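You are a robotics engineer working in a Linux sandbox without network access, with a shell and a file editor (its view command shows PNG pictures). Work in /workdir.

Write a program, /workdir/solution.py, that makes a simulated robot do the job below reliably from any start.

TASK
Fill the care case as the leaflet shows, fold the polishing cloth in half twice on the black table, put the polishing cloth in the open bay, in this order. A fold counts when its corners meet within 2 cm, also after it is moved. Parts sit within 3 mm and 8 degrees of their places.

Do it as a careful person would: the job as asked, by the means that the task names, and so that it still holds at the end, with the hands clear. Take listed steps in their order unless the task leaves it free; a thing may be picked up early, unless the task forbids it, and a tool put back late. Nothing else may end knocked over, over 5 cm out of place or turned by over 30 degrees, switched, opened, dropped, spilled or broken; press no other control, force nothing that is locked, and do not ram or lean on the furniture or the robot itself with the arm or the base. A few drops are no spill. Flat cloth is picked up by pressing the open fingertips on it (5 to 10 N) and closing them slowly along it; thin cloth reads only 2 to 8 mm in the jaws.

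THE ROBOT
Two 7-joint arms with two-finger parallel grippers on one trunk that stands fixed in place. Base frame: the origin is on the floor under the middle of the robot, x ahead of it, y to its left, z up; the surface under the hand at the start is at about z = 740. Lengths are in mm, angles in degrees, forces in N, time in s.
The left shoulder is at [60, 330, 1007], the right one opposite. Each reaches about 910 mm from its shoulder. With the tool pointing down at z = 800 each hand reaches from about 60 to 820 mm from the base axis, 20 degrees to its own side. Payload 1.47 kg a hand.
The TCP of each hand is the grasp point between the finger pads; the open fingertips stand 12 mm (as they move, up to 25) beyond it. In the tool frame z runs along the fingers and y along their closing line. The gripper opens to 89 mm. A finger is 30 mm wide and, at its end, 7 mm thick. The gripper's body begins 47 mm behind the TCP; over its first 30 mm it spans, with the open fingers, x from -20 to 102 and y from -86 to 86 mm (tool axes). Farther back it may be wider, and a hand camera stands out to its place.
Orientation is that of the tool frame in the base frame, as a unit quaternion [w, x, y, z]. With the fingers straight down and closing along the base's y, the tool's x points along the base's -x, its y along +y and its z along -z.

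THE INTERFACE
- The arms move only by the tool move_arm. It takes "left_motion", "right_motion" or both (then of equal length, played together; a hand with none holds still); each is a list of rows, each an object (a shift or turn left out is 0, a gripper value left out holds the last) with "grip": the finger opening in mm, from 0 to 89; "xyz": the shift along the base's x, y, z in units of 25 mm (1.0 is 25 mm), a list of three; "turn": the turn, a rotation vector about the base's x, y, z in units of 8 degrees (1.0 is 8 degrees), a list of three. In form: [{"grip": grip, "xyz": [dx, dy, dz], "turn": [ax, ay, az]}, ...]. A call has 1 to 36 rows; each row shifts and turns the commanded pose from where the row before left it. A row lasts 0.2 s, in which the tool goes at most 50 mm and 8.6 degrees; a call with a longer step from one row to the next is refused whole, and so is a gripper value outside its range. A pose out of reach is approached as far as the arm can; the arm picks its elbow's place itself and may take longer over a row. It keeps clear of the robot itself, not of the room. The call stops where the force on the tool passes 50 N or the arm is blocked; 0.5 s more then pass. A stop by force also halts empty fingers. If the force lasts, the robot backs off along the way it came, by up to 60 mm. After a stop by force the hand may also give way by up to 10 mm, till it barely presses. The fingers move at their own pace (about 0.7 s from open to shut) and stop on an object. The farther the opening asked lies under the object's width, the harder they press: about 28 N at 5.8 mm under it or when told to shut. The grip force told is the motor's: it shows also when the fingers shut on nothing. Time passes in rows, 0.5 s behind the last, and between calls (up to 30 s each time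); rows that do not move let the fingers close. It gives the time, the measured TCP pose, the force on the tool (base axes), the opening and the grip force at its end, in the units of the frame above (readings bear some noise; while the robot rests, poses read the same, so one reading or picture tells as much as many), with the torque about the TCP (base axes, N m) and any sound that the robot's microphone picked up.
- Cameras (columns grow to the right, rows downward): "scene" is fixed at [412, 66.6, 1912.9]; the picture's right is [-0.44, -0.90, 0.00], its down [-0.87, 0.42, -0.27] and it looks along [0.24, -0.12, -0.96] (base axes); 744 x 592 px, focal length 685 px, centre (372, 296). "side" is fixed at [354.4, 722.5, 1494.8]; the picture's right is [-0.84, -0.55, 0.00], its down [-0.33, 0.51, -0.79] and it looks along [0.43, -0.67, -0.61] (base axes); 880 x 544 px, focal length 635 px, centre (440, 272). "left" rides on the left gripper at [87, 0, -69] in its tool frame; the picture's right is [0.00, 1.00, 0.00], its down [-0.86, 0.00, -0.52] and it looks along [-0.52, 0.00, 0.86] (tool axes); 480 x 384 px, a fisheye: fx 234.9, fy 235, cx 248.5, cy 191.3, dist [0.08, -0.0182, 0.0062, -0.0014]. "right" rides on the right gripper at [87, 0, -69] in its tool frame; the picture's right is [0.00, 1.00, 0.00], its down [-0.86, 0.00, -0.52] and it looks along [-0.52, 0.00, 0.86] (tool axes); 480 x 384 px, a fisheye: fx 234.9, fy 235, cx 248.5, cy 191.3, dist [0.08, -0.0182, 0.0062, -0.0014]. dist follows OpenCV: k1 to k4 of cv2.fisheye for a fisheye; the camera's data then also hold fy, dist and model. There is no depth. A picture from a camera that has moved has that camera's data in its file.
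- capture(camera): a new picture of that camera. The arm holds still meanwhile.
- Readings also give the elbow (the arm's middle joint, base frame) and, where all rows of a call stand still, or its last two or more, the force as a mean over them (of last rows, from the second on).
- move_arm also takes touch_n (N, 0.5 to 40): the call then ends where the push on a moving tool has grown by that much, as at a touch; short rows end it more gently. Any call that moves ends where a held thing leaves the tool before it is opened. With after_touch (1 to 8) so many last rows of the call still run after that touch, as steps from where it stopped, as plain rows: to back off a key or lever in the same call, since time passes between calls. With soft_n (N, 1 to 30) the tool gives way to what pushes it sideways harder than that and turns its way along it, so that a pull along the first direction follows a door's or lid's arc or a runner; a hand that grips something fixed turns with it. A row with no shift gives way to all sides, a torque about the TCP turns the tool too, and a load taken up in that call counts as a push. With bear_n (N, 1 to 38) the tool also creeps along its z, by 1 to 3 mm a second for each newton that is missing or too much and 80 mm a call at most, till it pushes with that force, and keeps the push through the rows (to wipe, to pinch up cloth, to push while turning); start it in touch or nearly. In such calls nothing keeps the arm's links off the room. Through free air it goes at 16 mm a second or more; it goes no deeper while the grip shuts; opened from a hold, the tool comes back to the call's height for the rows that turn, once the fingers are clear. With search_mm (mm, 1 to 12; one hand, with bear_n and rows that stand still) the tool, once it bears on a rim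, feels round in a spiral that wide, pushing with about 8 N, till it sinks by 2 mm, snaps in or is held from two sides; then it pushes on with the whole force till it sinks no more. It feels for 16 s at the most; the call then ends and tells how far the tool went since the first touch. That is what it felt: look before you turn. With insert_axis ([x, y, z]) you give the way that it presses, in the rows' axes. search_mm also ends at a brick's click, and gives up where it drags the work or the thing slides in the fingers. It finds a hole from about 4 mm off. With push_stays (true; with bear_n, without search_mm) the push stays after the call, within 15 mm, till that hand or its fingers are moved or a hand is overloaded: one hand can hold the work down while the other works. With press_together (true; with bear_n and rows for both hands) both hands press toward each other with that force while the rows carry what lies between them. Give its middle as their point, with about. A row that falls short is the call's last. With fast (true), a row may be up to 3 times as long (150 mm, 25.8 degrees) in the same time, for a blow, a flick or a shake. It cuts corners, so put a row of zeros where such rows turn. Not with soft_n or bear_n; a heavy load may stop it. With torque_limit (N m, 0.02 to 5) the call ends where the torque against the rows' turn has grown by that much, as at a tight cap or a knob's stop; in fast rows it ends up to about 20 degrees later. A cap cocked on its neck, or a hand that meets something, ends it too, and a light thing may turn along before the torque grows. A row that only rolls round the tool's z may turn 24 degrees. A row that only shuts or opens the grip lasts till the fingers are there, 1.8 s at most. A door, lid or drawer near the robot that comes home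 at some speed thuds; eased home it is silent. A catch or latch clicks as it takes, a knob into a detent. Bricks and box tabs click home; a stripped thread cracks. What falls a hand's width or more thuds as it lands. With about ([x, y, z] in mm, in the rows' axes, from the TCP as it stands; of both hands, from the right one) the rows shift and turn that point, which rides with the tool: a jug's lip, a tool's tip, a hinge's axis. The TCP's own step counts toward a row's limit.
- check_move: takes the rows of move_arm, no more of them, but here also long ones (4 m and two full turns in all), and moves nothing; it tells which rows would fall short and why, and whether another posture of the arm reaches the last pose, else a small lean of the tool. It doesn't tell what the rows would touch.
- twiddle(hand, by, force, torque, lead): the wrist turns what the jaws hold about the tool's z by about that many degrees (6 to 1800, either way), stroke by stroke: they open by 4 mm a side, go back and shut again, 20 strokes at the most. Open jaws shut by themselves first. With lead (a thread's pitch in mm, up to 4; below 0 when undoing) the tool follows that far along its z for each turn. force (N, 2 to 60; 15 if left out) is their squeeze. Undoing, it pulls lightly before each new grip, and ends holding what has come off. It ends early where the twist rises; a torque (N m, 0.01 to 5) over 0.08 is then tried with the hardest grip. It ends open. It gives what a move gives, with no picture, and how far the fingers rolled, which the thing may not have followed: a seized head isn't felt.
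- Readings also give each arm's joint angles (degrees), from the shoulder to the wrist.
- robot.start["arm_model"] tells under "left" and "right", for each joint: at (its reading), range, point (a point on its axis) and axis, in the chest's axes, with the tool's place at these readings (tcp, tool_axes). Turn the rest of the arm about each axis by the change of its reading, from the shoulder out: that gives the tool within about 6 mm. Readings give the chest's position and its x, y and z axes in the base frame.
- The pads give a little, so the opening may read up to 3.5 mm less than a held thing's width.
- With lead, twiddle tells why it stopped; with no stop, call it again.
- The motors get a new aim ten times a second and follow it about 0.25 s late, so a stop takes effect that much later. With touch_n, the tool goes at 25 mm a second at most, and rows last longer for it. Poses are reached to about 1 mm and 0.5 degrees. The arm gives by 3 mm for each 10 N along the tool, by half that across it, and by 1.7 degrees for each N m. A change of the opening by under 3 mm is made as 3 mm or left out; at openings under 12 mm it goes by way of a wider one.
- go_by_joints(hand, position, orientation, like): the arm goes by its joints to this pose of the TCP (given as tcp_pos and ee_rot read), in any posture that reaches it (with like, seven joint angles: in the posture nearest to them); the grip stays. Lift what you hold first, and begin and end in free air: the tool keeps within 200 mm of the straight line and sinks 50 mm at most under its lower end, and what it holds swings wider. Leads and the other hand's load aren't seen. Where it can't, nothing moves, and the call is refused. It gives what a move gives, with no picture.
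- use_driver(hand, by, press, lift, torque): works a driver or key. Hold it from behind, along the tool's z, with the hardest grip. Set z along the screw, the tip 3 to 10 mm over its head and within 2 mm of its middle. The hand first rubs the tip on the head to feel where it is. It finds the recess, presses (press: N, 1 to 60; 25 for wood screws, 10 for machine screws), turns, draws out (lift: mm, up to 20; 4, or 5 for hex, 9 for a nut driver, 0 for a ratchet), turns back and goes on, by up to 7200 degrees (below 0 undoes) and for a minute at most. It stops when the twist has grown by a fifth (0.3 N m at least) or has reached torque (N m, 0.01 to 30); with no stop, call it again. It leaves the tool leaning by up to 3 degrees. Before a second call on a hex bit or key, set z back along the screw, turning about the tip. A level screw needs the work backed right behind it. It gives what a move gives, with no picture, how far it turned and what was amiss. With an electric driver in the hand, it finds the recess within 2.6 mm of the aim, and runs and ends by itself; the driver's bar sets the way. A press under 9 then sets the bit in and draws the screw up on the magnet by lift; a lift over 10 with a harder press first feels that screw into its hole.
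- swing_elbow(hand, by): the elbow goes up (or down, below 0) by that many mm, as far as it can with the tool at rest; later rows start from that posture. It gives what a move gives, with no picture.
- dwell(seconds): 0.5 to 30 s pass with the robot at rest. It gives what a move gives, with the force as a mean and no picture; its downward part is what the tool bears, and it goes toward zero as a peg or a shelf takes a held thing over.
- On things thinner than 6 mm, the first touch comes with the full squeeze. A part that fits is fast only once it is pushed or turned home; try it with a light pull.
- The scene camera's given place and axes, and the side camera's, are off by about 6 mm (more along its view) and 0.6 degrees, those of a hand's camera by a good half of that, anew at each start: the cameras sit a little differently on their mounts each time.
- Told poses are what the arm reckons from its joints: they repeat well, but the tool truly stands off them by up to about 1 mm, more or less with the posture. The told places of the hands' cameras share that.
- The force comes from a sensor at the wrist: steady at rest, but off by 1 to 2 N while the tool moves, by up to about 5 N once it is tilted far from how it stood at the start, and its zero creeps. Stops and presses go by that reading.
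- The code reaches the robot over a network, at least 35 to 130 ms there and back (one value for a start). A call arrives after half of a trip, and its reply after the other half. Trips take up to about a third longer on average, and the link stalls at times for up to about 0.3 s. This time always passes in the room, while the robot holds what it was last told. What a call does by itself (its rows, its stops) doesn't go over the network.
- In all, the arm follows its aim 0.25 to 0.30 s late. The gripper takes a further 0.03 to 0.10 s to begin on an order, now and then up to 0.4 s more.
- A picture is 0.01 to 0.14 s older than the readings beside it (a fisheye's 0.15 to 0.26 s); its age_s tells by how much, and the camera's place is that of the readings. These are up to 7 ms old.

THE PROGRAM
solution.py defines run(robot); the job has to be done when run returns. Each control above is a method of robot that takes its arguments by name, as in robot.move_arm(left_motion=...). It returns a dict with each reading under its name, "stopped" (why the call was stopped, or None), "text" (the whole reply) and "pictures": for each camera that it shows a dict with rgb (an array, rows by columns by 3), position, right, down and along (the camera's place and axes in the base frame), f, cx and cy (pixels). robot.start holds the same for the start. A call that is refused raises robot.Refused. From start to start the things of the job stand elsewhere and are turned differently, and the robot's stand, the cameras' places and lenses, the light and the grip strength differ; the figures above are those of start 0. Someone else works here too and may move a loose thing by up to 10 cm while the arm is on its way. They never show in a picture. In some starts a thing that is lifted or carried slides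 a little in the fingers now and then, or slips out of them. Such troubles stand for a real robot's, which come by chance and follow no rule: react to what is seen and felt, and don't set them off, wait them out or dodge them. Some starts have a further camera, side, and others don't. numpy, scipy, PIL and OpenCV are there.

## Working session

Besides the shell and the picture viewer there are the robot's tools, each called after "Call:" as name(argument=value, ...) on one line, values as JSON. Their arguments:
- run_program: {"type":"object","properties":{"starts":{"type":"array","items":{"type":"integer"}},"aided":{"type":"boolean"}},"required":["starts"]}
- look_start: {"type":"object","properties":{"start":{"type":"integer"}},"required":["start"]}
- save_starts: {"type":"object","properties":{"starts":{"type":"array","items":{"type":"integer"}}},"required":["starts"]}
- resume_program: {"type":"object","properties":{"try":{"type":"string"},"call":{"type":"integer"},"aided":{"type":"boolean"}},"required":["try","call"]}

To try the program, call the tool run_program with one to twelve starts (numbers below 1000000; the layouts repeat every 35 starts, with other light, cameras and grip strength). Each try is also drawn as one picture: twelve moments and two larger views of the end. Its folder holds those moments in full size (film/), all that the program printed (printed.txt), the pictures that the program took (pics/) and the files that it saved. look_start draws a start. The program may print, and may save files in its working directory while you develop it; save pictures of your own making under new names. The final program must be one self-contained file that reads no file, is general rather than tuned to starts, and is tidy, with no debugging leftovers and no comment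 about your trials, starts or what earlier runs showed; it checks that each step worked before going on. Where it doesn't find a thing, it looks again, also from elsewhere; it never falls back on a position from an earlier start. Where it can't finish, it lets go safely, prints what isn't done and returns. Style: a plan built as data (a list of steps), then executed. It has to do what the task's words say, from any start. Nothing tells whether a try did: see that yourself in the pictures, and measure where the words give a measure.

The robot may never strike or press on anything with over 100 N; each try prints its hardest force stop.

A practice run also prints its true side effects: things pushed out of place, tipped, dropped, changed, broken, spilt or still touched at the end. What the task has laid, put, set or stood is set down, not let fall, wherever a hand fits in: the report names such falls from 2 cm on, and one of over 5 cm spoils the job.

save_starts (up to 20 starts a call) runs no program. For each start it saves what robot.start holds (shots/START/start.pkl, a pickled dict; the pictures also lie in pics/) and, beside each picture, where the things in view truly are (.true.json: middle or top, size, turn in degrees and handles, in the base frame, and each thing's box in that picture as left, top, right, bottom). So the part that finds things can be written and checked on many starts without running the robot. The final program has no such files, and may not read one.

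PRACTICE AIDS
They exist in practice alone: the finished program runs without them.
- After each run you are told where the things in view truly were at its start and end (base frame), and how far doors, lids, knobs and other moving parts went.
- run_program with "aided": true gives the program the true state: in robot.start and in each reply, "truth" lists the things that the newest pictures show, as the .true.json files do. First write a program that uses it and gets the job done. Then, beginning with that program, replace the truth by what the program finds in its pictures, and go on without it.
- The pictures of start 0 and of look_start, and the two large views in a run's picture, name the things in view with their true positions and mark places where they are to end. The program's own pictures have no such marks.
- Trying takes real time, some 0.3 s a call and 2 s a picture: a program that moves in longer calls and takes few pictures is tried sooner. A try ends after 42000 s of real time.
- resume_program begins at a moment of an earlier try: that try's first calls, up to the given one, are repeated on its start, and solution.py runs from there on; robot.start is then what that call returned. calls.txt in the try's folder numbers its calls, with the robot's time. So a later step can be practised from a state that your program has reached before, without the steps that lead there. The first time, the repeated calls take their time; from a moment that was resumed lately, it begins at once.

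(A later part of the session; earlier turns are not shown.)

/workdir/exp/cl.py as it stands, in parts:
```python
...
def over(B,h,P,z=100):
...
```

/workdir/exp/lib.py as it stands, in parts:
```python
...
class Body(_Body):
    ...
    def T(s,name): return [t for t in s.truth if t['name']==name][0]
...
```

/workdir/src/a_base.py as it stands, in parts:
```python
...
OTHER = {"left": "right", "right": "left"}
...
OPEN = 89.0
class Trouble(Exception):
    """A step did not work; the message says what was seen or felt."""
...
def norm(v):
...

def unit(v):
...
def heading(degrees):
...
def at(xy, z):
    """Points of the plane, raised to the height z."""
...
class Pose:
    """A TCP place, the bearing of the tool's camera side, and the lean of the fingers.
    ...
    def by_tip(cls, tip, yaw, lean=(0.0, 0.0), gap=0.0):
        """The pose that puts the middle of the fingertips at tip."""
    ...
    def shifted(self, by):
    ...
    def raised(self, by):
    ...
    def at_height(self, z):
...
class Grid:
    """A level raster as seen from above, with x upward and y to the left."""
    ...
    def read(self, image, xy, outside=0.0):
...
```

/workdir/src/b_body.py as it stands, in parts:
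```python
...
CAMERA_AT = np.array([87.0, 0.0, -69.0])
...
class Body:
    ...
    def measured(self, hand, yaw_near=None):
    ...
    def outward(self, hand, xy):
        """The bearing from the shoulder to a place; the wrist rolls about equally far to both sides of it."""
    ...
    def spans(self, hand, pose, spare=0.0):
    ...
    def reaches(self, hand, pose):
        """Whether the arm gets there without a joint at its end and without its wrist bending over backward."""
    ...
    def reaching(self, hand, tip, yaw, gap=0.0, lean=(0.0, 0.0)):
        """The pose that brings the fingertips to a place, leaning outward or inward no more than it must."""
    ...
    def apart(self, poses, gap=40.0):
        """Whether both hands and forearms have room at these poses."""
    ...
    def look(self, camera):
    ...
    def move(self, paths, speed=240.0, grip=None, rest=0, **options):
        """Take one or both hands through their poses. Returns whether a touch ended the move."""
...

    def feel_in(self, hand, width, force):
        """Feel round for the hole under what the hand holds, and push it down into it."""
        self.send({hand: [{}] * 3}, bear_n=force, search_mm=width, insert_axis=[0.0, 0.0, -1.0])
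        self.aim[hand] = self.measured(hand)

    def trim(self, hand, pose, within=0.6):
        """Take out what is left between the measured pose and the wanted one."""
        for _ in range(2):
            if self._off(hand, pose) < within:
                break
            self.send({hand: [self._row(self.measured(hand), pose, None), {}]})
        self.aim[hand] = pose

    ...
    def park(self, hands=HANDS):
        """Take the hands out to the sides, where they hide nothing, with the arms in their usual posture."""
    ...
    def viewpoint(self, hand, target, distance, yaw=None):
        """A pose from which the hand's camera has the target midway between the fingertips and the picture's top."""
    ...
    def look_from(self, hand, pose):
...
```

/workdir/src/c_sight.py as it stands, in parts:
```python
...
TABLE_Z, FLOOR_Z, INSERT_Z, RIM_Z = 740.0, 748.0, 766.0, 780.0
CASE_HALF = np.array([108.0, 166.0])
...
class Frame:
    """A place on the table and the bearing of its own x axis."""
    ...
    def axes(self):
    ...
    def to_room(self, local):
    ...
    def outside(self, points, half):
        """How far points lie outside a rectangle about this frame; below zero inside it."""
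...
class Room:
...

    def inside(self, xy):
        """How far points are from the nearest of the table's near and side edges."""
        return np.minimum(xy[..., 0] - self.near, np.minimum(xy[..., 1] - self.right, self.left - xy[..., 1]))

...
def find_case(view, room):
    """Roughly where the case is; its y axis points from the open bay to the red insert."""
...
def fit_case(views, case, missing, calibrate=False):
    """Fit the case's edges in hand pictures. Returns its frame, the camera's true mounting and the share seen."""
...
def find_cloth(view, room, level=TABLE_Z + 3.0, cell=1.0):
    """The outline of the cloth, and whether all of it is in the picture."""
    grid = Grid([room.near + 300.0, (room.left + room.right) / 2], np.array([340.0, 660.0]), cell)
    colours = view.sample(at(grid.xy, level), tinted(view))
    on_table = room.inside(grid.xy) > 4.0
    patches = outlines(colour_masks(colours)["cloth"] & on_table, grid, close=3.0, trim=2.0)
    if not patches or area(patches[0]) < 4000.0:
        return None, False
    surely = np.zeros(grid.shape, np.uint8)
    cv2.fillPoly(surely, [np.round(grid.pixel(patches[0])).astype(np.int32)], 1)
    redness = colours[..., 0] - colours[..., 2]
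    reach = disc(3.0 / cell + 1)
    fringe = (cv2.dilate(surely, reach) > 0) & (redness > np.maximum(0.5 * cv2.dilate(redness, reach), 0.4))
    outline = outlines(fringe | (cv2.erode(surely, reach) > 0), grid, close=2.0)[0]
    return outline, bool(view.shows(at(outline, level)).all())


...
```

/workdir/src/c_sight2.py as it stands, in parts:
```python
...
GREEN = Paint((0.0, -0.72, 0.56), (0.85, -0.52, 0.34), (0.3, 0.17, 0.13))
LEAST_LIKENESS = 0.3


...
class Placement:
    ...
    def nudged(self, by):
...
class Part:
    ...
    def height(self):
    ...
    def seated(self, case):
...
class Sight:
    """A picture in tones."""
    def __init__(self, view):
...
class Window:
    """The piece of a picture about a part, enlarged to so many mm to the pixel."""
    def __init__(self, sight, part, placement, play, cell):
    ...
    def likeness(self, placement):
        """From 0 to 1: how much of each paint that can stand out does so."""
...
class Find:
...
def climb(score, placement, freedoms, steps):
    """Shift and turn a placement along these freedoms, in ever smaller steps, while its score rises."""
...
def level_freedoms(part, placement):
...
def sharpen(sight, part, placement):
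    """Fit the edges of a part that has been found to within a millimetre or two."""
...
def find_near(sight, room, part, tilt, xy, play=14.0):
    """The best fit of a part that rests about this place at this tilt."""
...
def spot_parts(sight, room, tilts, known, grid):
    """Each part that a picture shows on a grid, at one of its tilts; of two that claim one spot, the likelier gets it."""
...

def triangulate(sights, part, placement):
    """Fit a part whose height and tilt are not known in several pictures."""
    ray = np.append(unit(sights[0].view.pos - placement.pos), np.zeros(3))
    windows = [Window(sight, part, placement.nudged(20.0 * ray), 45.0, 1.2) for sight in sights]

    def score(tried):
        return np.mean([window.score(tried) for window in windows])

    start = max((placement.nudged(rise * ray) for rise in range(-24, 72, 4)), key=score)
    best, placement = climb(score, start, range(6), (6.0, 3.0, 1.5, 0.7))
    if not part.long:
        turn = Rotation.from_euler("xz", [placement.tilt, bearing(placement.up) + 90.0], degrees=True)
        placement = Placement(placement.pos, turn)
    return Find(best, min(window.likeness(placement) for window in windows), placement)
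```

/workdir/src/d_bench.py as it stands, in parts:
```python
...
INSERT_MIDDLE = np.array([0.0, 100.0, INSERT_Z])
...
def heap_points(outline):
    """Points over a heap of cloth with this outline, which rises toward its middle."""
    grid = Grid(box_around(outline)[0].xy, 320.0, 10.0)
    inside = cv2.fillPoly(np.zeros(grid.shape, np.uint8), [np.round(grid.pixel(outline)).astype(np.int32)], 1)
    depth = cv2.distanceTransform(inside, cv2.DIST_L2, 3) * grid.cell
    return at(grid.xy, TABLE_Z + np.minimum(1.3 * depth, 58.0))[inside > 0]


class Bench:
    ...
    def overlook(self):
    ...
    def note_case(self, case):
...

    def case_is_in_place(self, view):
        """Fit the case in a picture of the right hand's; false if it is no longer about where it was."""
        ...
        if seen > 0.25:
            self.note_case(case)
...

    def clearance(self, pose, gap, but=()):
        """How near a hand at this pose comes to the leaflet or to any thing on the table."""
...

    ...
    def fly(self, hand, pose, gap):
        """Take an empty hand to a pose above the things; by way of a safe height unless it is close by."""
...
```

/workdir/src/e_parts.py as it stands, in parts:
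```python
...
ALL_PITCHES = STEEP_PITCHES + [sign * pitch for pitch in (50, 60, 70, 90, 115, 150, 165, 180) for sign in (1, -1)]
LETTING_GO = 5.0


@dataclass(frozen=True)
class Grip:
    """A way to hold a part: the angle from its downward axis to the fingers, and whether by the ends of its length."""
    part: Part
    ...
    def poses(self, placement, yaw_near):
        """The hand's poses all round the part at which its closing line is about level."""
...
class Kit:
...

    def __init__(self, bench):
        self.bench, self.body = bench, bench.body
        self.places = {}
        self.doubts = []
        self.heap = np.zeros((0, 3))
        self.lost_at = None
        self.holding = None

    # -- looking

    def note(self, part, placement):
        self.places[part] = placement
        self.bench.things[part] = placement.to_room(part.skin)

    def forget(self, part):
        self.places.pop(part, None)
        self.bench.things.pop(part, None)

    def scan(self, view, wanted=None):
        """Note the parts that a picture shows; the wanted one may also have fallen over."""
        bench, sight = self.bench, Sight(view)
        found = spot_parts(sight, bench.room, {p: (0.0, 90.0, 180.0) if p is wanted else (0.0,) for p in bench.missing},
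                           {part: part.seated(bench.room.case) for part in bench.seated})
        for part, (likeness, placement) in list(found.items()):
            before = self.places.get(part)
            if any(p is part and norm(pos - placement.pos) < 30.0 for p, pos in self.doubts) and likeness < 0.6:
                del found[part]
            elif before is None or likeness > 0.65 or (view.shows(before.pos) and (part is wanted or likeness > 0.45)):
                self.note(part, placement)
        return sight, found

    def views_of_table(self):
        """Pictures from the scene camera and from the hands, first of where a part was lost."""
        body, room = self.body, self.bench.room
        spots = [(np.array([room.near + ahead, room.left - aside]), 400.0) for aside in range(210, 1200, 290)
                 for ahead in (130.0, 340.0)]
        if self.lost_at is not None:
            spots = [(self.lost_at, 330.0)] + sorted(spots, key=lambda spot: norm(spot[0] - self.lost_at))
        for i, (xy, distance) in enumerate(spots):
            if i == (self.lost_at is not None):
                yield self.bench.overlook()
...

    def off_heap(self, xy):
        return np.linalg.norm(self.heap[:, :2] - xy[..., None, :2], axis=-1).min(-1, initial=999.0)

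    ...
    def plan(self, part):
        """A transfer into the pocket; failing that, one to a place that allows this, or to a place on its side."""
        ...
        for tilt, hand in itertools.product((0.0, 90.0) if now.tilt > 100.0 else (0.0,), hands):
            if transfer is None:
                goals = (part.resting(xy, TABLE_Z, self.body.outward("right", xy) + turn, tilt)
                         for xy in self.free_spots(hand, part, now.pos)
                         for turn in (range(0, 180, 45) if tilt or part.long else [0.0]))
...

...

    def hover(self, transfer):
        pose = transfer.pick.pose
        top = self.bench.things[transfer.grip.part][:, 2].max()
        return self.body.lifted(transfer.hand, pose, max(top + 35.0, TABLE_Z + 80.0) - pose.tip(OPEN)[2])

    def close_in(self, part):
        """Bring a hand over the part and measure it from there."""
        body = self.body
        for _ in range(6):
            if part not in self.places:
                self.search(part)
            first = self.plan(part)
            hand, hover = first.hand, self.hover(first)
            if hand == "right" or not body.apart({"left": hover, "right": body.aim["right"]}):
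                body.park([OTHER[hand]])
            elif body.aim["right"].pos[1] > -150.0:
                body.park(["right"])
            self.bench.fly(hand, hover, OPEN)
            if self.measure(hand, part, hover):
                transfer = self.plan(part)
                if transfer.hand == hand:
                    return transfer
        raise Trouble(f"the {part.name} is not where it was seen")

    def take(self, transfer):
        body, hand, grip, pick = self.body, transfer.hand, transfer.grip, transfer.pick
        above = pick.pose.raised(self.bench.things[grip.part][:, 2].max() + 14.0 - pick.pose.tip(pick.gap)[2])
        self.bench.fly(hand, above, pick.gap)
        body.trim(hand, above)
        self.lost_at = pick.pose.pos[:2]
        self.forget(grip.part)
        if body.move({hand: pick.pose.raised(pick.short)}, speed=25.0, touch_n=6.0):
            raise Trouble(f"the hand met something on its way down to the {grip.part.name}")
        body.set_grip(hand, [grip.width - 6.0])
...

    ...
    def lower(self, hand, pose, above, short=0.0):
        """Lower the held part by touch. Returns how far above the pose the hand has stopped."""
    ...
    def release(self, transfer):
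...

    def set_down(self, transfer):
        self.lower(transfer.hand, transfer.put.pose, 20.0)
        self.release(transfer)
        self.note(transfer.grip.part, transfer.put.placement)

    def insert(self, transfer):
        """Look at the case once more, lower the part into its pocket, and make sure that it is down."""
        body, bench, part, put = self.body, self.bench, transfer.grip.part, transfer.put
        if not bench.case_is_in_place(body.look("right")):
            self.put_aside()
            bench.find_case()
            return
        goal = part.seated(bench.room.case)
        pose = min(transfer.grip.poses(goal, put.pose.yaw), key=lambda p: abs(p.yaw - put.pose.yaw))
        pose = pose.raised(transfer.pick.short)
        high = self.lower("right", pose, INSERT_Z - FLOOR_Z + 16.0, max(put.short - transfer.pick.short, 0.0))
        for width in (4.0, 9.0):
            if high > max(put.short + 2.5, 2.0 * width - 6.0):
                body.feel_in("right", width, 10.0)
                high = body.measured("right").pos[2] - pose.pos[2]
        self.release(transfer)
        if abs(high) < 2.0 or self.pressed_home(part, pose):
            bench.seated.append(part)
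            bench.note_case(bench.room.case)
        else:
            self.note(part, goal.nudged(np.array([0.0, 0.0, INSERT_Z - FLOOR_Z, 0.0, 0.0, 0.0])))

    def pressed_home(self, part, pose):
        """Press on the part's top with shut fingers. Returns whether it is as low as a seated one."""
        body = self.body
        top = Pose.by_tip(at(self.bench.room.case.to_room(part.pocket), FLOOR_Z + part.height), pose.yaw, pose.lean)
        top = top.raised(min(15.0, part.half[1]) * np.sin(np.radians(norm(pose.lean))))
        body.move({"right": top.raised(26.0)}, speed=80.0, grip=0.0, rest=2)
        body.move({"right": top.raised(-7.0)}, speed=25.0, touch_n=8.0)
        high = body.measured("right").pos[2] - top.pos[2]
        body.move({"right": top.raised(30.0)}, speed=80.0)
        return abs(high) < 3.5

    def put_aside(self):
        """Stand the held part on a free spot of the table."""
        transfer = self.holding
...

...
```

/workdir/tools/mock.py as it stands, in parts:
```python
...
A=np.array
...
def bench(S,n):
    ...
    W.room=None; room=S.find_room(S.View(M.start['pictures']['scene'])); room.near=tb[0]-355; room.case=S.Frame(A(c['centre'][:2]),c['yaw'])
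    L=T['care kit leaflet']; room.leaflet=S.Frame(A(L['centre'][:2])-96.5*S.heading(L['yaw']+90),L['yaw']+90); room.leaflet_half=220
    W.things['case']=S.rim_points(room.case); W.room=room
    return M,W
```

```bash
cd /workdir; cp src/e_parts.py exp/old_parts.py; python3 - <<'EOF'
import re
s=open('src/e_parts.py').read()
a=s.index('    def __init__(self, bench):'); b=s.index('    def off_heap')
s=s[:a]+'''    def __init__(self, bench):
        self.bench, self.body = bench, bench.body
        self.places = {}
        self.upset = set()
        self.doubts = []
        self.heap = np.zeros((0, 3))
        self.lost_at = None
        self.holding = None

    # -- looking

    def note(self, part, placement):
        self.places[part] = placement
        self.bench.things[part] = placement.to_room(part.skin)

    def forget(self, part, xy):
        """From now on the part may be anywhere about this place, and may have fallen over."""
        self.places.pop(part, None)
        self.bench.things.pop(part, None)
        self.upset.add(part)
        self.lost_at = xy[:2]

    def scan(self, view, wanted=None):
        """Note the parts that a picture shows upright, and the wanted one however it lies."""
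        bench, room, sight = self.bench, self.bench.room, Sight(view)
        near = view.dist is not None
        grid = Grid(view.pos, 330.0, 4.0) if near else room.grid(4.0)
        tilts = {part: TILTS if part is wanted else (0.0,) for part in bench.missing
                 if part is wanted or part not in self.upset}
        for part, find in spot_parts(sight, room, tilts, {p: p.seated(room.case) for p in bench.seated}, grid).items():
            before = self.places.get(part)
            doubted = any(p is part and norm(pos[:2] - find.placement.pos[:2]) < 30.0 for p, pos in self.doubts)
            if before is None:
                trusted = find.likeness > (0.7 if doubted else LEAST_LIKENESS)
            else:
                trusted = near and not doubted and find.likeness > SURE_LIKENESS and norm(before.pos - view.pos) < 420.0
            if trusted:
                self.note(part, find.placement)
        return sight

    def views_of_table(self):
        """Pictures from the scene camera and from the hands, first of where a part was lost."""
        body, room = self.body, self.bench.room
        spots = [(np.array([room.near + ahead, room.left - aside]), 400.0) for aside in range(210, 1200, 290)
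                 for ahead in (130.0, 340.0)]
        if self.lost_at is not None:
            spots = [(self.lost_at, 330.0)] + sorted(spots, key=lambda spot: norm(spot[0] - self.lost_at))
        for i, (xy, distance) in enumerate(spots):
            if i == (self.lost_at is not None):
                yield self.bench.overlook()
            hand = "left" if xy[1] > 0.0 else "right"
            pose = body.viewpoint(hand, at(xy, TABLE_Z), distance)
            if body.spans(hand, pose) and self.bench.clearance(pose, OPEN) > 10.0:
                body.park([OTHER[hand]])
                yield body.look_from(hand, pose)

    def take_stock(self):
        """Find the heap of cloth and the parts, before anything is carried past them."""
        for i, view in enumerate(itertools.islice(self.views_of_table(), 7)):
            self.scan(view)
            if i == 0:
                self.heap = heap_points(find_cloth(view, self.bench.room, TABLE_Z + 12.0, 3.0)[0])
            if i >= 2 and len(self.places) == len(self.bench.missing):
                break

    def search(self, part):
        for view in self.views_of_table():
            self.scan(view, part if part in self.upset else None)
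            if part in self.places:
                return
        self.doubts = []
        self.upset.add(part)
        raise Trouble(f"the {part.name} is nowhere to be seen")

    def measure(self, hand, part, pose):
        """Look closely from a pose. Returns whether the part is there and now known well enough to be taken."""
        room, expected = self.bench.room, self.places[part]
        sight = self.scan(self.body.look_from(hand, pose))
        find = find_near(sight, room, part, 0.0, expected.pos[:2], 20.0)
        moved = norm(self.places[part].pos - find.placement.pos) > 20.0 and self.places[part] is not expected
        if moved:
            return False
        if part not in self.upset and find.likeness > LEAST_LIKENESS and self.on_bare_table(find.placement.pos):
            self.note(part, sharpen(sight, part, find.placement))
            return True
        find = self.examine(hand, part, sight, expected)
        if find.likeness > LEAST_LIKENESS:
            self.note(part, find.placement)
            return True
        self.give_up_place(part)
        return False

    def examine(self, hand, part, sight, expected):
        """How a part lies that may have fallen over or onto something, from a second side as well."""
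        body, room = self.body, self.bench.room
        yaw, out = body.aim[hand].yaw, body.outward(hand, expected.pos)
        sides = [body.viewpoint(hand, expected.pos, 240.0, yaw - np.copysign(turn, yaw - out)) for turn in (120.0, 80.0, 40.0)]
        aside = next((pose for pose in sides if self.bench.clearance(pose, OPEN) > 10.0), None)
        sights = [sight] + ([Sight(body.look_from(hand, aside))] if aside else [])
        guesses = [find_near(one, room, part, tilt, expected.pos[:2], 30.0).placement for one in sights for tilt in TILTS]
        finds = [fit_level(sights, part, guess) for guess in guesses]
        best = max(finds, key=lambda find: find.score * (1.1 if find.placement.tilt < 1.0 else 1.0))
        if self.on_bare_table(best.placement.pos) or len(sights) == 1:
            return best
        free = max((triangulate(sights, part, guess) for guess in guesses[:len(TILTS)]), key=lambda find: find.score)
        return free if free.score > 1.1 * best.score else best

    def give_up_place(self, part):
        self.doubts.append((part, self.places[part].pos))
        self.forget(part, self.places[part].pos)

    def on_bare_table(self, xy):
        return self.bench.room.case.outside(xy, CASE_HALF) > 10.0 and self.off_heap(xy) > 5.0

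'''+s[b:]
s=s.replace('''LETTING_GO = 5.0
''','''LETTING_GO = 5.0
TILTS = (0.0, 90.0, 180.0)
# Where a part is tried when it stands on its pocket's rim: along the fingers' width and along their closing line.
PROBES = sorted((2.2 * (i * heading(0.0) + j * heading(60.0)) for i, j in itertools.product(range(-4, 5), repeat=2)),
                key=lambda probe: norm(probe * [0.7, 1.0]))[1:21]
''')
a=s.index('    def hover('); b=s.index('    def take(')
s=s[:a]+'''    def hover(self, transfer):
        """A pose over the part from which the hand's camera sees it at a slant."""
        body, hand, pick = self.body, transfer.hand, transfer.pick
        middle = pick.placement.pos
        tip = at(middle, max(self.bench.things[transfer.grip.part][:, 2].max() + 25.0, TABLE_Z + 70.0))

        def merit(pose):
            sight = unit(pose.pos + pose.axes @ CAMERA_AT - middle)
            return body.reaches(hand, pose), self.bench.clearance(pose, OPEN) > 10.0, min(norm(sight[:2]), 0.42)

        return max((body.reaching(hand, tip + [0.0, 0.0, higher], pick.pose.yaw + turn)
                    for higher in (0.0, 50.0) for turn in (0.0, 45.0, -45.0, 90.0, -90.0)), key=merit)

    def close_in(self, part):
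        """Bring a hand over the part and measure it from there."""
        body = self.body
        for _ in range(6):
            if part not in self.places:
                self.search(part)
            first = self.plan(part)
            hand, hover = first.hand, self.hover(first)
            if hand == "right" or not body.apart({"left": hover, "right": body.aim["right"]}):
                body.park([OTHER[hand]])
            elif body.aim["right"].pos[1] > -150.0:
                body.park(["right"])
            self.bench.fly(hand, hover, OPEN)
            if self.measure(hand, part, hover):
                transfer = self.plan(part)
                if transfer.hand == hand:
                    return transfer
        raise Trouble(f"the {part.name} is not where it was seen")

'''+s[b:]
s=s.replace('''        self.lost_at = pick.pose.pos[:2]
        self.forget(grip.part)
''','''        self.forget(grip.part, pick.pose.pos)
''')
s=s.replace('''        if transfer is None:
            raise Trouble(f"no hand can take''','''        if transfer is None:
            self.give_up_place(part)
            raise Trouble(f"no hand can take''')
a=s.index('    def set_down('); b=s.index('    def put_aside(')
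s=s[:a]+'''    def set_down(self, transfer):
        high = self.lower(transfer.hand, transfer.put.pose, 20.0)
        self.release(transfer)
        self.note(transfer.grip.part, transfer.put.placement)
        if abs(high) < 4.0 and transfer.put.placement.tilt < 1.0:
            self.upset.discard(transfer.grip.part)

    def insert(self, transfer):
        """Look at the case once more, lower the part into its pocket, and make sure that it is down."""
        body, bench, part, put = self.body, self.bench, transfer.grip.part, transfer.put
        if not bench.follow_case(body.look("right"), 4.0):
            self.put_aside()
            bench.find_case()
            return
        goal = part.seated(bench.room.case)
        pose = min(transfer.grip.poses(goal, put.pose.yaw), key=lambda p: abs(p.yaw - put.pose.yaw))
        pose = pose.raised(transfer.pick.short)
        high = self.sink(pose, max(put.short - transfer.pick.short, 0.0))
        self.release(transfer)
        self.note(part, goal.nudged(np.array([0.0, 0.0, max(high, 0.0), 0.0, 0.0, 0.0])))
        bench.check_case()
        if abs(high) < 2.0 or self.pressed_home(part, pose):
            del self.places[part]
            bench.seated.append(part)
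            bench.note_case(bench.room.case)

    def sink(self, pose, short):
        """Lower the held part into its pocket, trying round about while it stands on the rim. Returns its height."""
        body = self.body
        high = rim = self.lower("right", pose, INSERT_Z - FLOOR_Z + 16.0, short)
        there = pose
        for probe in PROBES:
            if high < max(12.0, rim - 6.0):
                break
            there = pose.shifted(at(probe @ Frame(np.zeros(2), pose.yaw).axes, 0.0))
            body.move({"right": [body.aim["right"].at_height(pose.pos[2] + rim + 2.5), there.raised(rim + 2.5)]}, speed=30.0, rest=1)
            body.move({"right": there.raised(short or -5.0)}, speed=20.0, touch_n=5.0)
            high = body.measured("right").pos[2] - pose.pos[2]
        if short + 2.0 < high < max(12.0, rim - 6.0):
            body.move({"right": there.raised(short or -5.0)}, speed=20.0, touch_n=10.0)
        return body.measured("right").pos[2] - pose.pos[2]

    def pressed_home(self, part, pose):
        """Press on the part's top with shut fingers. Returns whether it is as low as a seated one."""
        body = self.body
        top = Pose.by_tip(at(self.bench.room.case.to_room(part.pocket), FLOOR_Z + part.height), pose.yaw, pose.lean)
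        lowest = 15.0 * min(norm(pose.lean) / 10.0, 1.0) * top.axes[:, 0] * -np.sign(top.axes[2, 0])
        top = top.shifted(-lowest)
        self.bench.fly("right", top.raised(40.0), 0.0)
        body.move({"right": top.raised(26.0)}, speed=80.0, grip=0.0, rest=2)
        body.move({"right": top.raised(-7.0)}, speed=25.0, touch_n=8.0)
        high = body.measured("right").pos[2] - top.pos[2]
        body.move({"right": top.raised(30.0)}, speed=80.0)
        return abs(high) < 3.5

'''+s[b:]
open('src/e_parts.py','w').write(s)

s=open('src/c_sight2.py').read()
s=s.replace('LEAST_LIKENESS = 0.3\n','LEAST_LIKENESS, SURE_LIKENESS = 0.4, 0.55\n')
s=s.replace('''def triangulate(''','''def fit_level(sights, part, guess):
    """Fit a part in several pictures, at the height and tilt of a guess."""
    windows = [Window(sight, part, guess, 8.0, 1.0) for sight in sights]
    score, placement = climb(lambda tried: np.mean([window.score(tried) for window in windows]), guess,
                             level_freedoms(part, guess), (3.0, 1.2, 0.5))
    return Find(score, np.mean([window.likeness(placement) for window in windows]), placement)


def triangulate(''')
s=s.replace('return Find(best, min(window.likeness(placement) for window in windows), placement)','return Find(best, np.mean([window.likeness(placement) for window in windows]), placement)')
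open('src/c_sight2.py','w').write(s)

s=open('src/c_sight.py').read()
s=s.replace('''    def inside(self, xy):''','''    def grid(self, cell):
        return Grid([self.near + 300.0, (self.left + self.right) / 2], np.array([340.0, 660.0]), cell)

    def inside(self, xy):''')
s=s.replace('''    grid = Grid([room.near + 300.0, (room.left + room.right) / 2], np.array([340.0, 660.0]), cell)
''','''    grid = room.grid(cell)
''')
open('src/c_sight.py','w').write(s)

s=open('src/d_bench.py').read()
s=s.replace('''    """Points over a heap of cloth with this outline, which rises toward its middle."""
''','''    """Points over a heap of cloth with this outline, which rises toward its middle."""
    if outline is None:
        return np.zeros((0, 3))
''')
a=s.index('    def case_is_in_place'); b=s.index('    def clearance')
s=s[:a]+'''    def follow_case(self, view, least_shift=0.0):
        """Fit the case in a picture of the right hand's; false if it is no longer about where it was."""
        before = self.room.case
        case, _, seen = fit_case([view], before, self.missing)
        if seen > 0.25 and norm(case.to_room(INSERT_MIDDLE) - before.to_room(INSERT_MIDDLE)) >= least_shift:
            self.note_case(case)
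        return seen > 0.25

    def check_case(self):
        """Look at the case with the empty right hand, as it slides easily."""
        pose = self.body.viewpoint("right", self.room.case.to_room(INSERT_MIDDLE), 240.0)
        self.fly("right", pose, OPEN)
        if not self.follow_case(self.body.look_from("right", pose)):
            self.find_case()

'''+s[b:]
open('src/d_bench.py','w').write(s)

s=open('src/b_body.py').read()
a=s.index('    def feel_in'); b=s.index('    def trim')
s=s[:a]+s[b:]
open('src/b_body.py','w').write(s)

s=open('tools/mock.py').read()
s=s.replace("    L=T['care kit leaflet']; room.leaflet=S.Frame(A(L['centre'][:2])-96.5*S.heading(L['yaw']+90),L['yaw']+90); room.leaflet_half=220\n","")
open('tools/mock.py','w').write(s)
EOF
cat src/f_cloth.py
```

```text
# ---------------------------------------------------------------- the cloth

CLOTH = np.array([294.5, 315.0])
CLOTH_Z = TABLE_Z + 1.0
CORNER_GAP, CORNER_INSET = 36.0, 36.0
CORNER_YAWS = [(0, 0.0), (1, 180.0), (1, 20.0), (1, -20.0), (4, 90.0), (4, -90.0)]
HANG_Z = 1050.0
OVER_EDGE = False
BACK_UP = False


class Sheet:
    """The cloth's outline in one picture, and its four outermost points from the near left one clockwise."""

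    def __init__(self, view, outline):
        self.view, self.outline = view, outline
        box = box_around(outline)[0]
        self.frame = Frame(box.xy, wrap(box.yaw, 90.0))
        self.tips = outline[np.argmax(self.frame.to_local(outline) @ [[-1, 1, 1, -1], [1, 1, -1, -1]], 0)]
        self.sides = np.linalg.norm(self.tips - np.roll(self.tips, -1, 0), axis=1)
        self.cover = area(outline) / CLOTH.prod()
        moments = cv2.moments(outline.astype(np.float32))
        self.centre = np.array([moments["m10"], moments["m01"]]) / moments["m00"]

    def misfit(self, sizes):
        """How far the sides and diagonals are from those of the best fitting one of these rectangles."""
        diagonals = np.linalg.norm(self.tips[:2] - self.tips[2:], axis=1)
        return min(max(np.abs(self.sides - np.tile(size, 2)).max(), 0.7 * np.abs(diagonals - norm(size)).max())
                   for size in sizes)


class Cloth:
    """Spreads, folds and stows the cloth."""

    def __init__(self, bench):
        self.bench, self.body = bench, bench.body
        self.sheet = None
        self.expected = None
        self.held_at = []
        self.smoothings = []

    @cached_property
    def middle(self):
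        """The middle of a free patch of table, left of the case, on which both hands can work the cloth."""
        room = self.bench.room
        first = np.array([room.near + 180.0, max(self.bench.things["case"][:, 1].max() + 235.0, 20.0)])
        places = first + np.array(list(itertools.product(range(0, 80, 10), range(0, 320, 10))))
        patch = Grid([10.0, 0.0], np.array([190.0, 215.0]), 10.0).xy.reshape(-1, 2)
        intrusion = np.maximum(-room.off_leaflet(at(places[:, None] + patch, TABLE_Z)).min(1), 0.0)
        return places[np.argmin(6.0 * intrusion + 0.3 * np.abs(places - [440.0, 0.0]).sum(1))]

    # -- looking

    def survey(self, distance=470.0, level=TABLE_Z + 3.0):
        """Look at the whole cloth with the right hand's camera."""
        body, room = self.body, self.bench.room
        for attempt in range(4):
            if self.expected is None:
                outline, _ = find_cloth(self.bench.overlook(), room, cell=2.0)
                self.expected = self.middle if outline is None else box_around(outline)[0].xy
            body.park(["left"])
            view = body.look_from("right", body.viewpoint("right", at(self.expected, level), distance + 40.0 * attempt))
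            outline, whole = find_cloth(view, room, level)
            self.expected = None if outline is None else box_around(outline)[0].xy
            if whole:
                self.sheet = Sheet(view, outline)
                return self.sheet
        raise Trouble("the cloth is not wholly in view")

    def lies_flat(self):
        return self.survey().misfit([CLOTH, CLOTH[::-1]]) < 9.0

    def lies_halved(self):
        return self.survey(420.0, TABLE_Z + 5.0).misfit([CLOTH / [2, 1] - 3.0, CLOTH[::-1] / [2, 1] - 3.0]) < 12.0

    def lies_lengthwise(self):
        return self.survey(420.0, TABLE_Z + 5.0).misfit([CLOTH / [1, 2] - 3.0, CLOTH[::-1] / [1, 2] - 3.0]) < 13.0

    def lies_quartered(self):
        return self.survey(300.0, TABLE_Z + 8.0).misfit([CLOTH / 2 - 3.0, CLOTH[::-1] / 2 - 3.0]) < 15.0

    def lies_in_bay(self):
        sheet = self.survey(300.0, FLOOR_Z + 8.0)
        bay = Frame(self.bench.room.case.to_room([0.0, BAY_Y]), self.bench.room.case.yaw)
        return bay.outside(sheet.outline, CASE_HALF[0] - CASE_WALL).max() < 4.0

    # -- handling

    def rub(self, gaps, force, ends=None, hands=None):
        """Bear on the cloth while the opening goes from one gap to the other and the hands go to their ends."""
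        aim = self.body.aim
        ends = ends or {h: aim[h] for h in hands}
        count = max(abs(gaps[1] - gaps[0]) / 7.7, *(max(norm(p.pos[:2] - aim[h].pos[:2]) / 10.0,
                                                        abs(p.yaw - aim[h].yaw) / 5.0) for h, p in ends.items()))
        shares = np.append(np.linspace(0.0, 1.0, int(np.clip(np.ceil(count), 2, 28)) + 1), [1.0, 1.0])
        grips = gaps[0] + shares * (gaps[1] - gaps[0])
        self.body.press({h: [aim[h].toward(end.at_height(aim[h].pos[2]), share).raised(tip_length(grip))
                             for share, grip in zip(shares, grips)] for h, end in ends.items()}, grips, force)

    def pinch(self, poses, gap, force):
        """Press the open fingertips on the cloth, close them along it and lift a little."""
        body = self.body
        self.bench.approach(poses, gap, self.travel_height(poses))
        self.rub((gap, 0.0), force, hands=poses)
        body.move({h: Pose.by_tip(p.tip(gap), p.yaw, p.lean).raised(20.0) for h, p in poses.items()}, speed=60.0, rest=2)
        if not all(self.holds(h) for h in poses):
            raise Trouble("the fingers closed without the cloth")

    def travel_height(self, poses):
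        from_afar = any(norm(self.body.aim[h].pos[:2] - p.pos[:2]) > 100.0 for h, p in poses.items())
        return CLEAR_Z if from_afar else TABLE_Z + 60.0

    def holds(self, hand):
        return 0.7 < self.body.gap(hand) < 25.0

    def carry(self, ways, speed, **options):
        """Take the fingertips along ways, each a list of places with the hand's bearing there."""
        return self.body.move({h: [self.body.reaching(h, tip, yaw) for tip, yaw in way] for h, way in ways.items()},
                              speed=speed, **options)

    def carry_both(self, stations, y, yaws, speed, leans=None, **options):
        """Take both hands side by side through stations, each an x, a height and a spacing."""
        return self.body.move({h: [self.body.reaching(h, [x, y + SIDE[h] * spacing / 2, z], yaws[h],
                                                      lean=leans[h] if leans else np.zeros(2))
                                   for x, z, spacing in stations] for h in HANDS}, speed=speed, **options)

    def let_go(self):
        """Lay down what is held of the cloth on the free patch, and lift the hands off it."""
        body = self.body
        holding = [h for h in HANDS if self.holds(h)]
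        tips = {h: body.aim[h].tip() for h in holding}
        if any(tip[2] > TABLE_Z + 45.0 for tip in tips.values()):
            shift = self.middle + [60.0, 0.0] - np.mean(list(tips.values()), 0)[:2]
            self.carry({h: [(at(tip[:2] + shift, z), body.aim[h].yaw) for z in (max(tip[2], 950.0), TABLE_Z + 20.0)]
                        for h, tip in tips.items()}, 160.0)
        if holding:
            body.set_grip(holding, [45.0])
        body.rise(HANDS, CLEAR_Z)
        self.expected, self.smoothings = None, []

    # -- spreading it

    def open_out(self):
        """One round toward a flat cloth: smooth it if little is amiss, else hang it by two corners and lay it anew."""
        if self.smoothings and self.sheet.cover > 0.86:
            self.smooth(self.smoothings.pop())
            return
        self.smoothings = []
        first, second = self.choose_corners()
        self.body.park(["right"])
        twist = {"left": self.take_corner("left", first)}
        self.expected = self.sheet.centre if second is None else (self.sheet.centre + second.xy) / 2
        if second is None or second.xy[1] > first.xy[1] - 190.0:
            self.draw_aside(twist["left"], first)
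        second = self.find_second(second)
        if second is None:
            self.trail(twist["left"])
            second = self.find_second(None)
        if second is None:
            self.set_down(["left"])
            return
        twist["right"] = self.take_corner("right", second)
        self.hang_and_lay(twist)

    def corner_stances(self, hand, corner):
        return self.bench.stances(hand, at(corner.xy - CORNER_INSET * corner.out, CLOTH_Z),
                                  [(rank, bearing(corner.out) + turn) for rank, turn in CORNER_YAWS], CORNER_GAP)

    def worth(self, corner):
        """A corner that was just held is often bunched, so others go first."""
        return (corner.score + 0.02) * (0.3 if any(norm(corner.xy - xy) < 75.0 for xy in self.held_at) else 1.0)

    def choose_corners(self):
        """The corner for the left hand, and the one that is likely to share a hem with it, if any."""
        sheet = self.sheet
        corners = cloth_corners(sheet.view, sheet.outline)[:6]
        around = len(evenly(sheet.outline))
        choices = []
        for first in corners:
            if next(self.corner_stances("left", first), None) is None:
                continue
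            choices.append((0.12 * self.worth(first), first, None))
            for second in corners:
                leads = first.xy[1] + 150.0 * first.score > second.xy[1] + 150.0 * second.score
                if leads and second.score > 0.12 and 60.0 < norm(first.xy - second.xy) < CLOTH.max() + 15.0:
                    neighbours = abs(wrap(first.along - second.along, around)) < CLOTH.max() + 30.0
                    choices.append((self.worth(first) * self.worth(second) * (1.0 if neighbours else 0.4), first, second))
        if not choices:
            raise Trouble("no corner of the cloth is within reach")
        return max(choices, key=lambda choice: choice[0])[1:]

    def take_corner(self, hand, corner):
        """Pinch a corner. Returns the angle from the hand's bearing to the way the corner points."""
        body = self.body
        for pose in self.corner_stances(hand, corner):
            twist = wrap(bearing(corner.out) - pose.yaw)
            to_side = wrap(SIDE[hand] * 90.0 - bearing(corner.out))
            if (abs(pose.yaw + to_side - body.outward(hand, self.middle + [0.0, SIDE[hand] * 130.0])) < ROLL_RANGE
                    and (hand == "left" or body.apart({"left": body.aim["left"], "right": pose}))):
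                self.pinch({hand: pose}, CORNER_GAP, 7.0)
                return twist
        self.held_at.append(corner.xy)
        raise Trouble("no hand fits at the cloth's corner")

    def pointing(self, hand, twist, way, xy):
        """The hand's bearing at which the held corner points this way, as far as the wrist rolls."""
        yaw = self.body.aim[hand].yaw
        side = yaw + wrap(SIDE[hand] * 90.0 - yaw - twist)
        out = self.body.outward(hand, xy)
        return float(np.clip(side + way - SIDE[hand] * 90.0, out - ROLL_RANGE, out + ROLL_RANGE))

    def draw_aside(self, twist, corner):
        """Draw the left hand's corner out to the left, which pulls its neighbours out of the heap."""
        here = self.body.aim["left"]
        end = np.array([self.middle[0] + 50.0, max(corner.xy[1] + 30.0, self.sheet.centre[1] + 150.0)])
        self.carry({"left": [(here.tip() + [0.0, 0.0, 30.0], here.yaw),
                             (at(end, TABLE_Z + 80.0), self.pointing("left", twist, 65.0, end))]}, 200.0)
        self.expected = end - [40.0, 150.0]

    def trail(self, twist):
        """Let the cloth hang free from the left hand's corner, then lay it out in a train behind it."""
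        x, y = self.middle
        yaw = self.pointing("left", twist, 90.0, [x, y])
        here = self.body.aim["left"]
        self.body.park(["right"])
        self.carry({"left": [(here.tip() + [0.0, 0.0, 150.0], here.yaw), ([x, y - 60.0, 1160.0], yaw),
                             ([x, y - 120.0, 1150.0], yaw), ([x, y - 40.0, 1060.0], yaw),
                             ([x, y + 190.0, 810.0], yaw), ([x, y + 290.0, TABLE_Z + 25.0], yaw)]}, 220.0)
        self.expected = np.array([x, y + 50.0])

    def find_second(self, foreseen):
        """With one corner in the left hand, look for a neighbouring one that the right hand can take."""
        body = self.body
        held = body.aim["left"].tip()
        target = np.array([self.expected[0], min(self.expected[1], held[1] - 170.0)])
        view = body.look_from("right", body.viewpoint("right", at(target, TABLE_Z), 380.0))
        outline, _ = find_cloth(view, self.bench.room)
        if outline is None or not self.holds("left"):
            raise Trouble("the cloth left the fingers")
        self.sheet = Sheet(view, outline)
        corners = [c for c in cloth_corners(view, outline)
                   if c.score > 0.12 and 130.0 < norm(at(c.xy, TABLE_Z) - held) < CLOTH.max() - 10.0
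                   and any(body.apart({"left": body.aim["left"], "right": p}) for p in self.corner_stances("right", c))]
        return max(corners, default=None,
                   key=lambda c: self.worth(c) * (2.0 if foreseen and norm(c.xy - foreseen.xy) < 40.0 else 1.0))

    def hang_and_lay(self, twist):
        """Hang the cloth taut from both hands, then lay it by drawing it along the table, its face still up."""
        body = self.body
        x, y = self.middle
        tips = {h: body.aim[h].tip() for h in HANDS}
        line = tips["left"][:2] - tips["right"][:2]
        way = 1.0 if across(line) @ (self.sheet.centre - tips["right"][:2]) > 0.0 else -1.0
        spacing = float(np.clip(norm(line) - 5.0, 185.0, 240.0))
        yaws = {h: body.aim[h].yaw for h in HANDS}
        self.carry({h: [(tips[h] + [0.0, 0.0, 70.0], yaws[h]),
                        ([x - 90.0 * way, y + SIDE[h] * spacing / 2, HANG_Z + 10.0], yaws[h])] for h in HANDS}, 240.0)
        taut = self.carry_both([(x - 90.0 * way, HANG_Z + 10.0, CLOTH.max() + 70.0)], y, yaws, 25.0, touch_n=2.0)
        if not (taut and all(self.holds(h) for h in HANDS)):
            raise Trouble("a corner left the fingers")
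        spacing = norm(body.aim["left"].tip() - body.aim["right"].tip()) - 4.0
        wanted = {h: self.pointing(h, twist[h], SIDE[h] * (90.0 - 45.0 * way), [x, y + SIDE[h] * 130.0]) for h in HANDS}
        for hand in HANDS:
            turned = {h: replace(body.aim[h], yaw=wanted[h] if h == hand else yaws[h]) for h in HANDS}
            yaws[hand] = wanted[hand] if body.apart(turned, 10.0) else yaws[hand]
        slope = ([(-205.0, HANG_Z), (-185.0, 980.0), (35.0, 800.0)] if way > 0 else
                 [(-180.0, HANG_Z), (-120.0, 1000.0), (50.0, 800.0)])
        if BACK_UP:
            self.carry_both([(x + way * s, z, spacing) for s, z in slope + [(120.0, 778.0)]]
                            + [(x + way * 95.0, 746.0, spacing - 30.0), (x + way * 115.0, 746.0, spacing)], y, yaws, 200.0)
        else:
            self.carry_both([(x + way * s, z, spacing) for s, z in slope + [(105.0, 765.0), (120.0, 748.0)]], y, yaws, 200.0)
        self.set_down(HANDS)
        self.smoothings = [way, way]

    def set_down(self, hands):
        """Spread the pinched ridge again under light pressure, and leave it."""
        body = self.body
        self.held_at = [body.aim[h].tip()[:2] for h in hands]
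        body.move({h: body.aim[h].raised(TABLE_Z + 7.0 - body.aim[h].tip()[2]) for h in hands}, speed=80.0)
        self.rub((0.0, CORNER_GAP + 4.0), 4.0, hands=hands)
        body.rise(hands, TABLE_Z + 80.0)
        self.expected = self.middle

    def smooth(self, way):
        """Press on the two corners that were laid last and draw them outward, which takes the slack out."""
        tips = self.sheet.tips
        ends, backs = (tips[[1, 2]], tips[[0, 3]]) if way > 0 else (tips[[0, 3]], tips[[1, 2]])
        poses, pulled = {}, {}
        for hand, tip, other, back in zip(HANDS, ends, ends[::-1], backs):
            spot = at(tip + 20.0 * unit(self.sheet.centre - tip), CLOTH_Z)
            pull = at(30.0 * unit(unit(tip - back) + 0.35 * unit(tip - other)), 0.0)
            pulled[hand] = self.body.reaching(hand, spot + pull + [0.0, 0.0, 25.0], SIDE[hand] * 60.0).raised(-25.0)
            poses[hand] = pulled[hand].shifted(-pull)
        if min(self.bench.clearance(p, 0.0) for p in pulled.values()) < 3.0:
            self.smoothings = []
            return
        self.bench.approach(poses, 0.0)
        self.rub((0.0, 0.0), 3.0, pulled)
        self.body.rise(HANDS, TABLE_Z + 60.0)

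    # -- folding it

    def fold(self):
        """Pinch the cloth's cross line at both ends, lift it so that the halves hang together, and lay it away."""
        body = self.body
        tips, depth = self.sheet.tips, self.sheet.sides[[0, 2]].mean()
        depth = CLOTH[np.argmin(np.abs(CLOTH - depth - 2.0))]
        line = tips[:2].mean(0) - tips[2:].mean(0)
        spacing, gap = max(norm(line) - 32.0, 124.0), 0.247 * depth
        options = [self.bench.stances(h, at(tips.mean(0) + SIDE[h] * unit(line) * spacing / 2, CLOTH_Z),
                                      [(0, bearing(line)), (0, bearing(-line))], gap) for h in HANDS]
        pairs = sorted(itertools.product(*(itertools.islice(o, 20) for o in options)),
                       key=lambda pair: sum(norm(p.lean) ** 2 for p in pair))
        poses = next((dict(zip(HANDS, p)) for p in pairs if body.apart(dict(zip(HANDS, p)), gap)), None)
        if poses is None:
            raise Trouble("the hands do not fit at the cloth's cross line")
        self.pinch(poses, gap, 10.0)
        x, y = self.middle
        leg, end = depth / 2 - 30.0, x + 70.0
        yaws = {h: poses[h].yaw + 90.0 - bearing(line) for h in HANDS}
        leans = {h: poses[h].lean for h in HANDS}
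        edge = self.bench.room.near - 40.0
        over_edge = OVER_EDGE and all(body.spans(h, Pose.by_tip([edge, y + SIDE[h] * spacing / 2, 780.0], 0.0)) for h in HANDS)
        if over_edge:
            slope = [(edge, leg + 25.0), (edge, 45.0), (edge + 60.0, 24.0), (end - 40.0, 15.0), (end, 12.0)]
        else:
            slope = [(end + s, z) for s, z in ((-215.0, leg + 25.0), (-200.0, leg + 2.0), (-155.0, leg - 12.0),
                                               (-110.0, leg - 42.0), (-60.0, leg - 85.0), (-15.0, 14.0), (0.0, 12.0))]
        body.move({h: body.lifted(h, body.aim[h], leg + 5.0) for h in HANDS}, speed=120.0)
        self.carry_both([(slope[0][0], TABLE_Z + slope[0][1], spacing)], y, yaws, 120.0, leans, rest=2)
        self.carry_both([(s, TABLE_Z + z, spacing) for s, z in slope[1:]], y, yaws, 120.0, leans)
        body.set_grip(HANDS, [26.0])
        self.carry_both([(end + s, TABLE_Z + z, spacing) for s, z in ((18.0, 22.0), (48.0, 24.0), (55.0, 80.0))], y, yaws, 120.0, leans)
        self.expected = np.array([end - 40.0, y])

    def turn(self):
        """Press on the middle of the halved cloth and turn it on the table, its folded edge to the left."""
        sheet = self.sheet
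        lengthwise = sheet.sides[0] > sheet.sides[1]
        turn = 90.0 * (not lengthwise) - sheet.frame.yaw
        start = next(self.bench.stances("right", at(sheet.tips.mean(0), CLOTH_Z), [(0, 90.0 - turn)], OPEN), None)
        end = next(self.bench.stances("right", at(self.middle + [10.0, 0.0], CLOTH_Z), [(0, 90.0)], OPEN), None)
        if start is None or end is None:
            raise Trouble("the halved cloth is out of reach")
        self.bench.approach({"right": start}, OPEN)
        self.rub((OPEN, OPEN), 4.0, {"right": end})
        self.body.rise(["right"], TABLE_Z + 60.0)
        self.expected = self.middle

    def stow(self):
        """Pinch the folded cloth near its fold, draw it over the case's wall into the bay and spread it there."""
        body, case, tips = self.body, self.bench.room.case, self.sheet.tips
        forward = unit(tips[[1, 2]].mean(0) - tips[[0, 3]].mean(0))
        gap, from_fold, aside = 88.0, 54.0, 15.0
        spot = tips[[1, 2]].mean(0) - from_fold * forward - aside * across(forward)
        last = self.sheet.sides[[0, 2]].mean() / 2 - from_fold + 6.0
        options = []
        for side in (90.0, -90.0):
            take = next(self.bench.stances("right", at(spot, CLOTH_Z), [(0, bearing(forward) + side)], gap), None)
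            for turn in (0.0, 90.0, 180.0) if take else ():
                way = heading(case.yaw + turn)
                centre = case.to_room([0.0, BAY_Y]) - aside * across(way)
                leave = next(self.bench.stances("right", at(centre + last * way, FLOOR_Z + 1.0),
                                                [(0, bearing(way) + side)], gap), None)
                if leave:
                    options.append((norm(leave.lean) + norm(take.lean) + abs(leave.yaw - take.yaw) / 60.0, take, leave, way))
        if not options:
            raise Trouble("the hand does not fit into the bay")
        _, take, leave, way = min(options, key=lambda option: option[0])
        self.pinch({"right": take}, gap, 12.0)
        ridge = leave.tip(gap)[:2] - way * (gap / 2 - 3.0)
        slope = [(-150.0, 925.0), (-135.0, RIM_Z + 22.0), (-55.0, RIM_Z + 14.0), (-18.0, FLOOR_Z + 24.0)]
        self.carry({"right": [(at(take.tip(gap), 925.0), take.yaw), (at(ridge + slope[0][0] * way, 925.0), leave.yaw)]}, 160.0)
        down = Pose.by_tip(at(ridge, leave.tip(gap)[2] + 11.0), leave.yaw, leave.lean)
        body.move({"right": [body.reaching("right", at(ridge + s * way, z), leave.yaw) for s, z in slope[1:]] + [down]},
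                  speed=100.0)
        if not self.holds("right"):
            raise Trouble("the cloth left the fingers")
        self.rub((0.0, gap), 6.0, {"right": leave})
        body.rise(["right"], CLEAR_Z)
        self.expected = case.to_room([0.0, BAY_Y])
```

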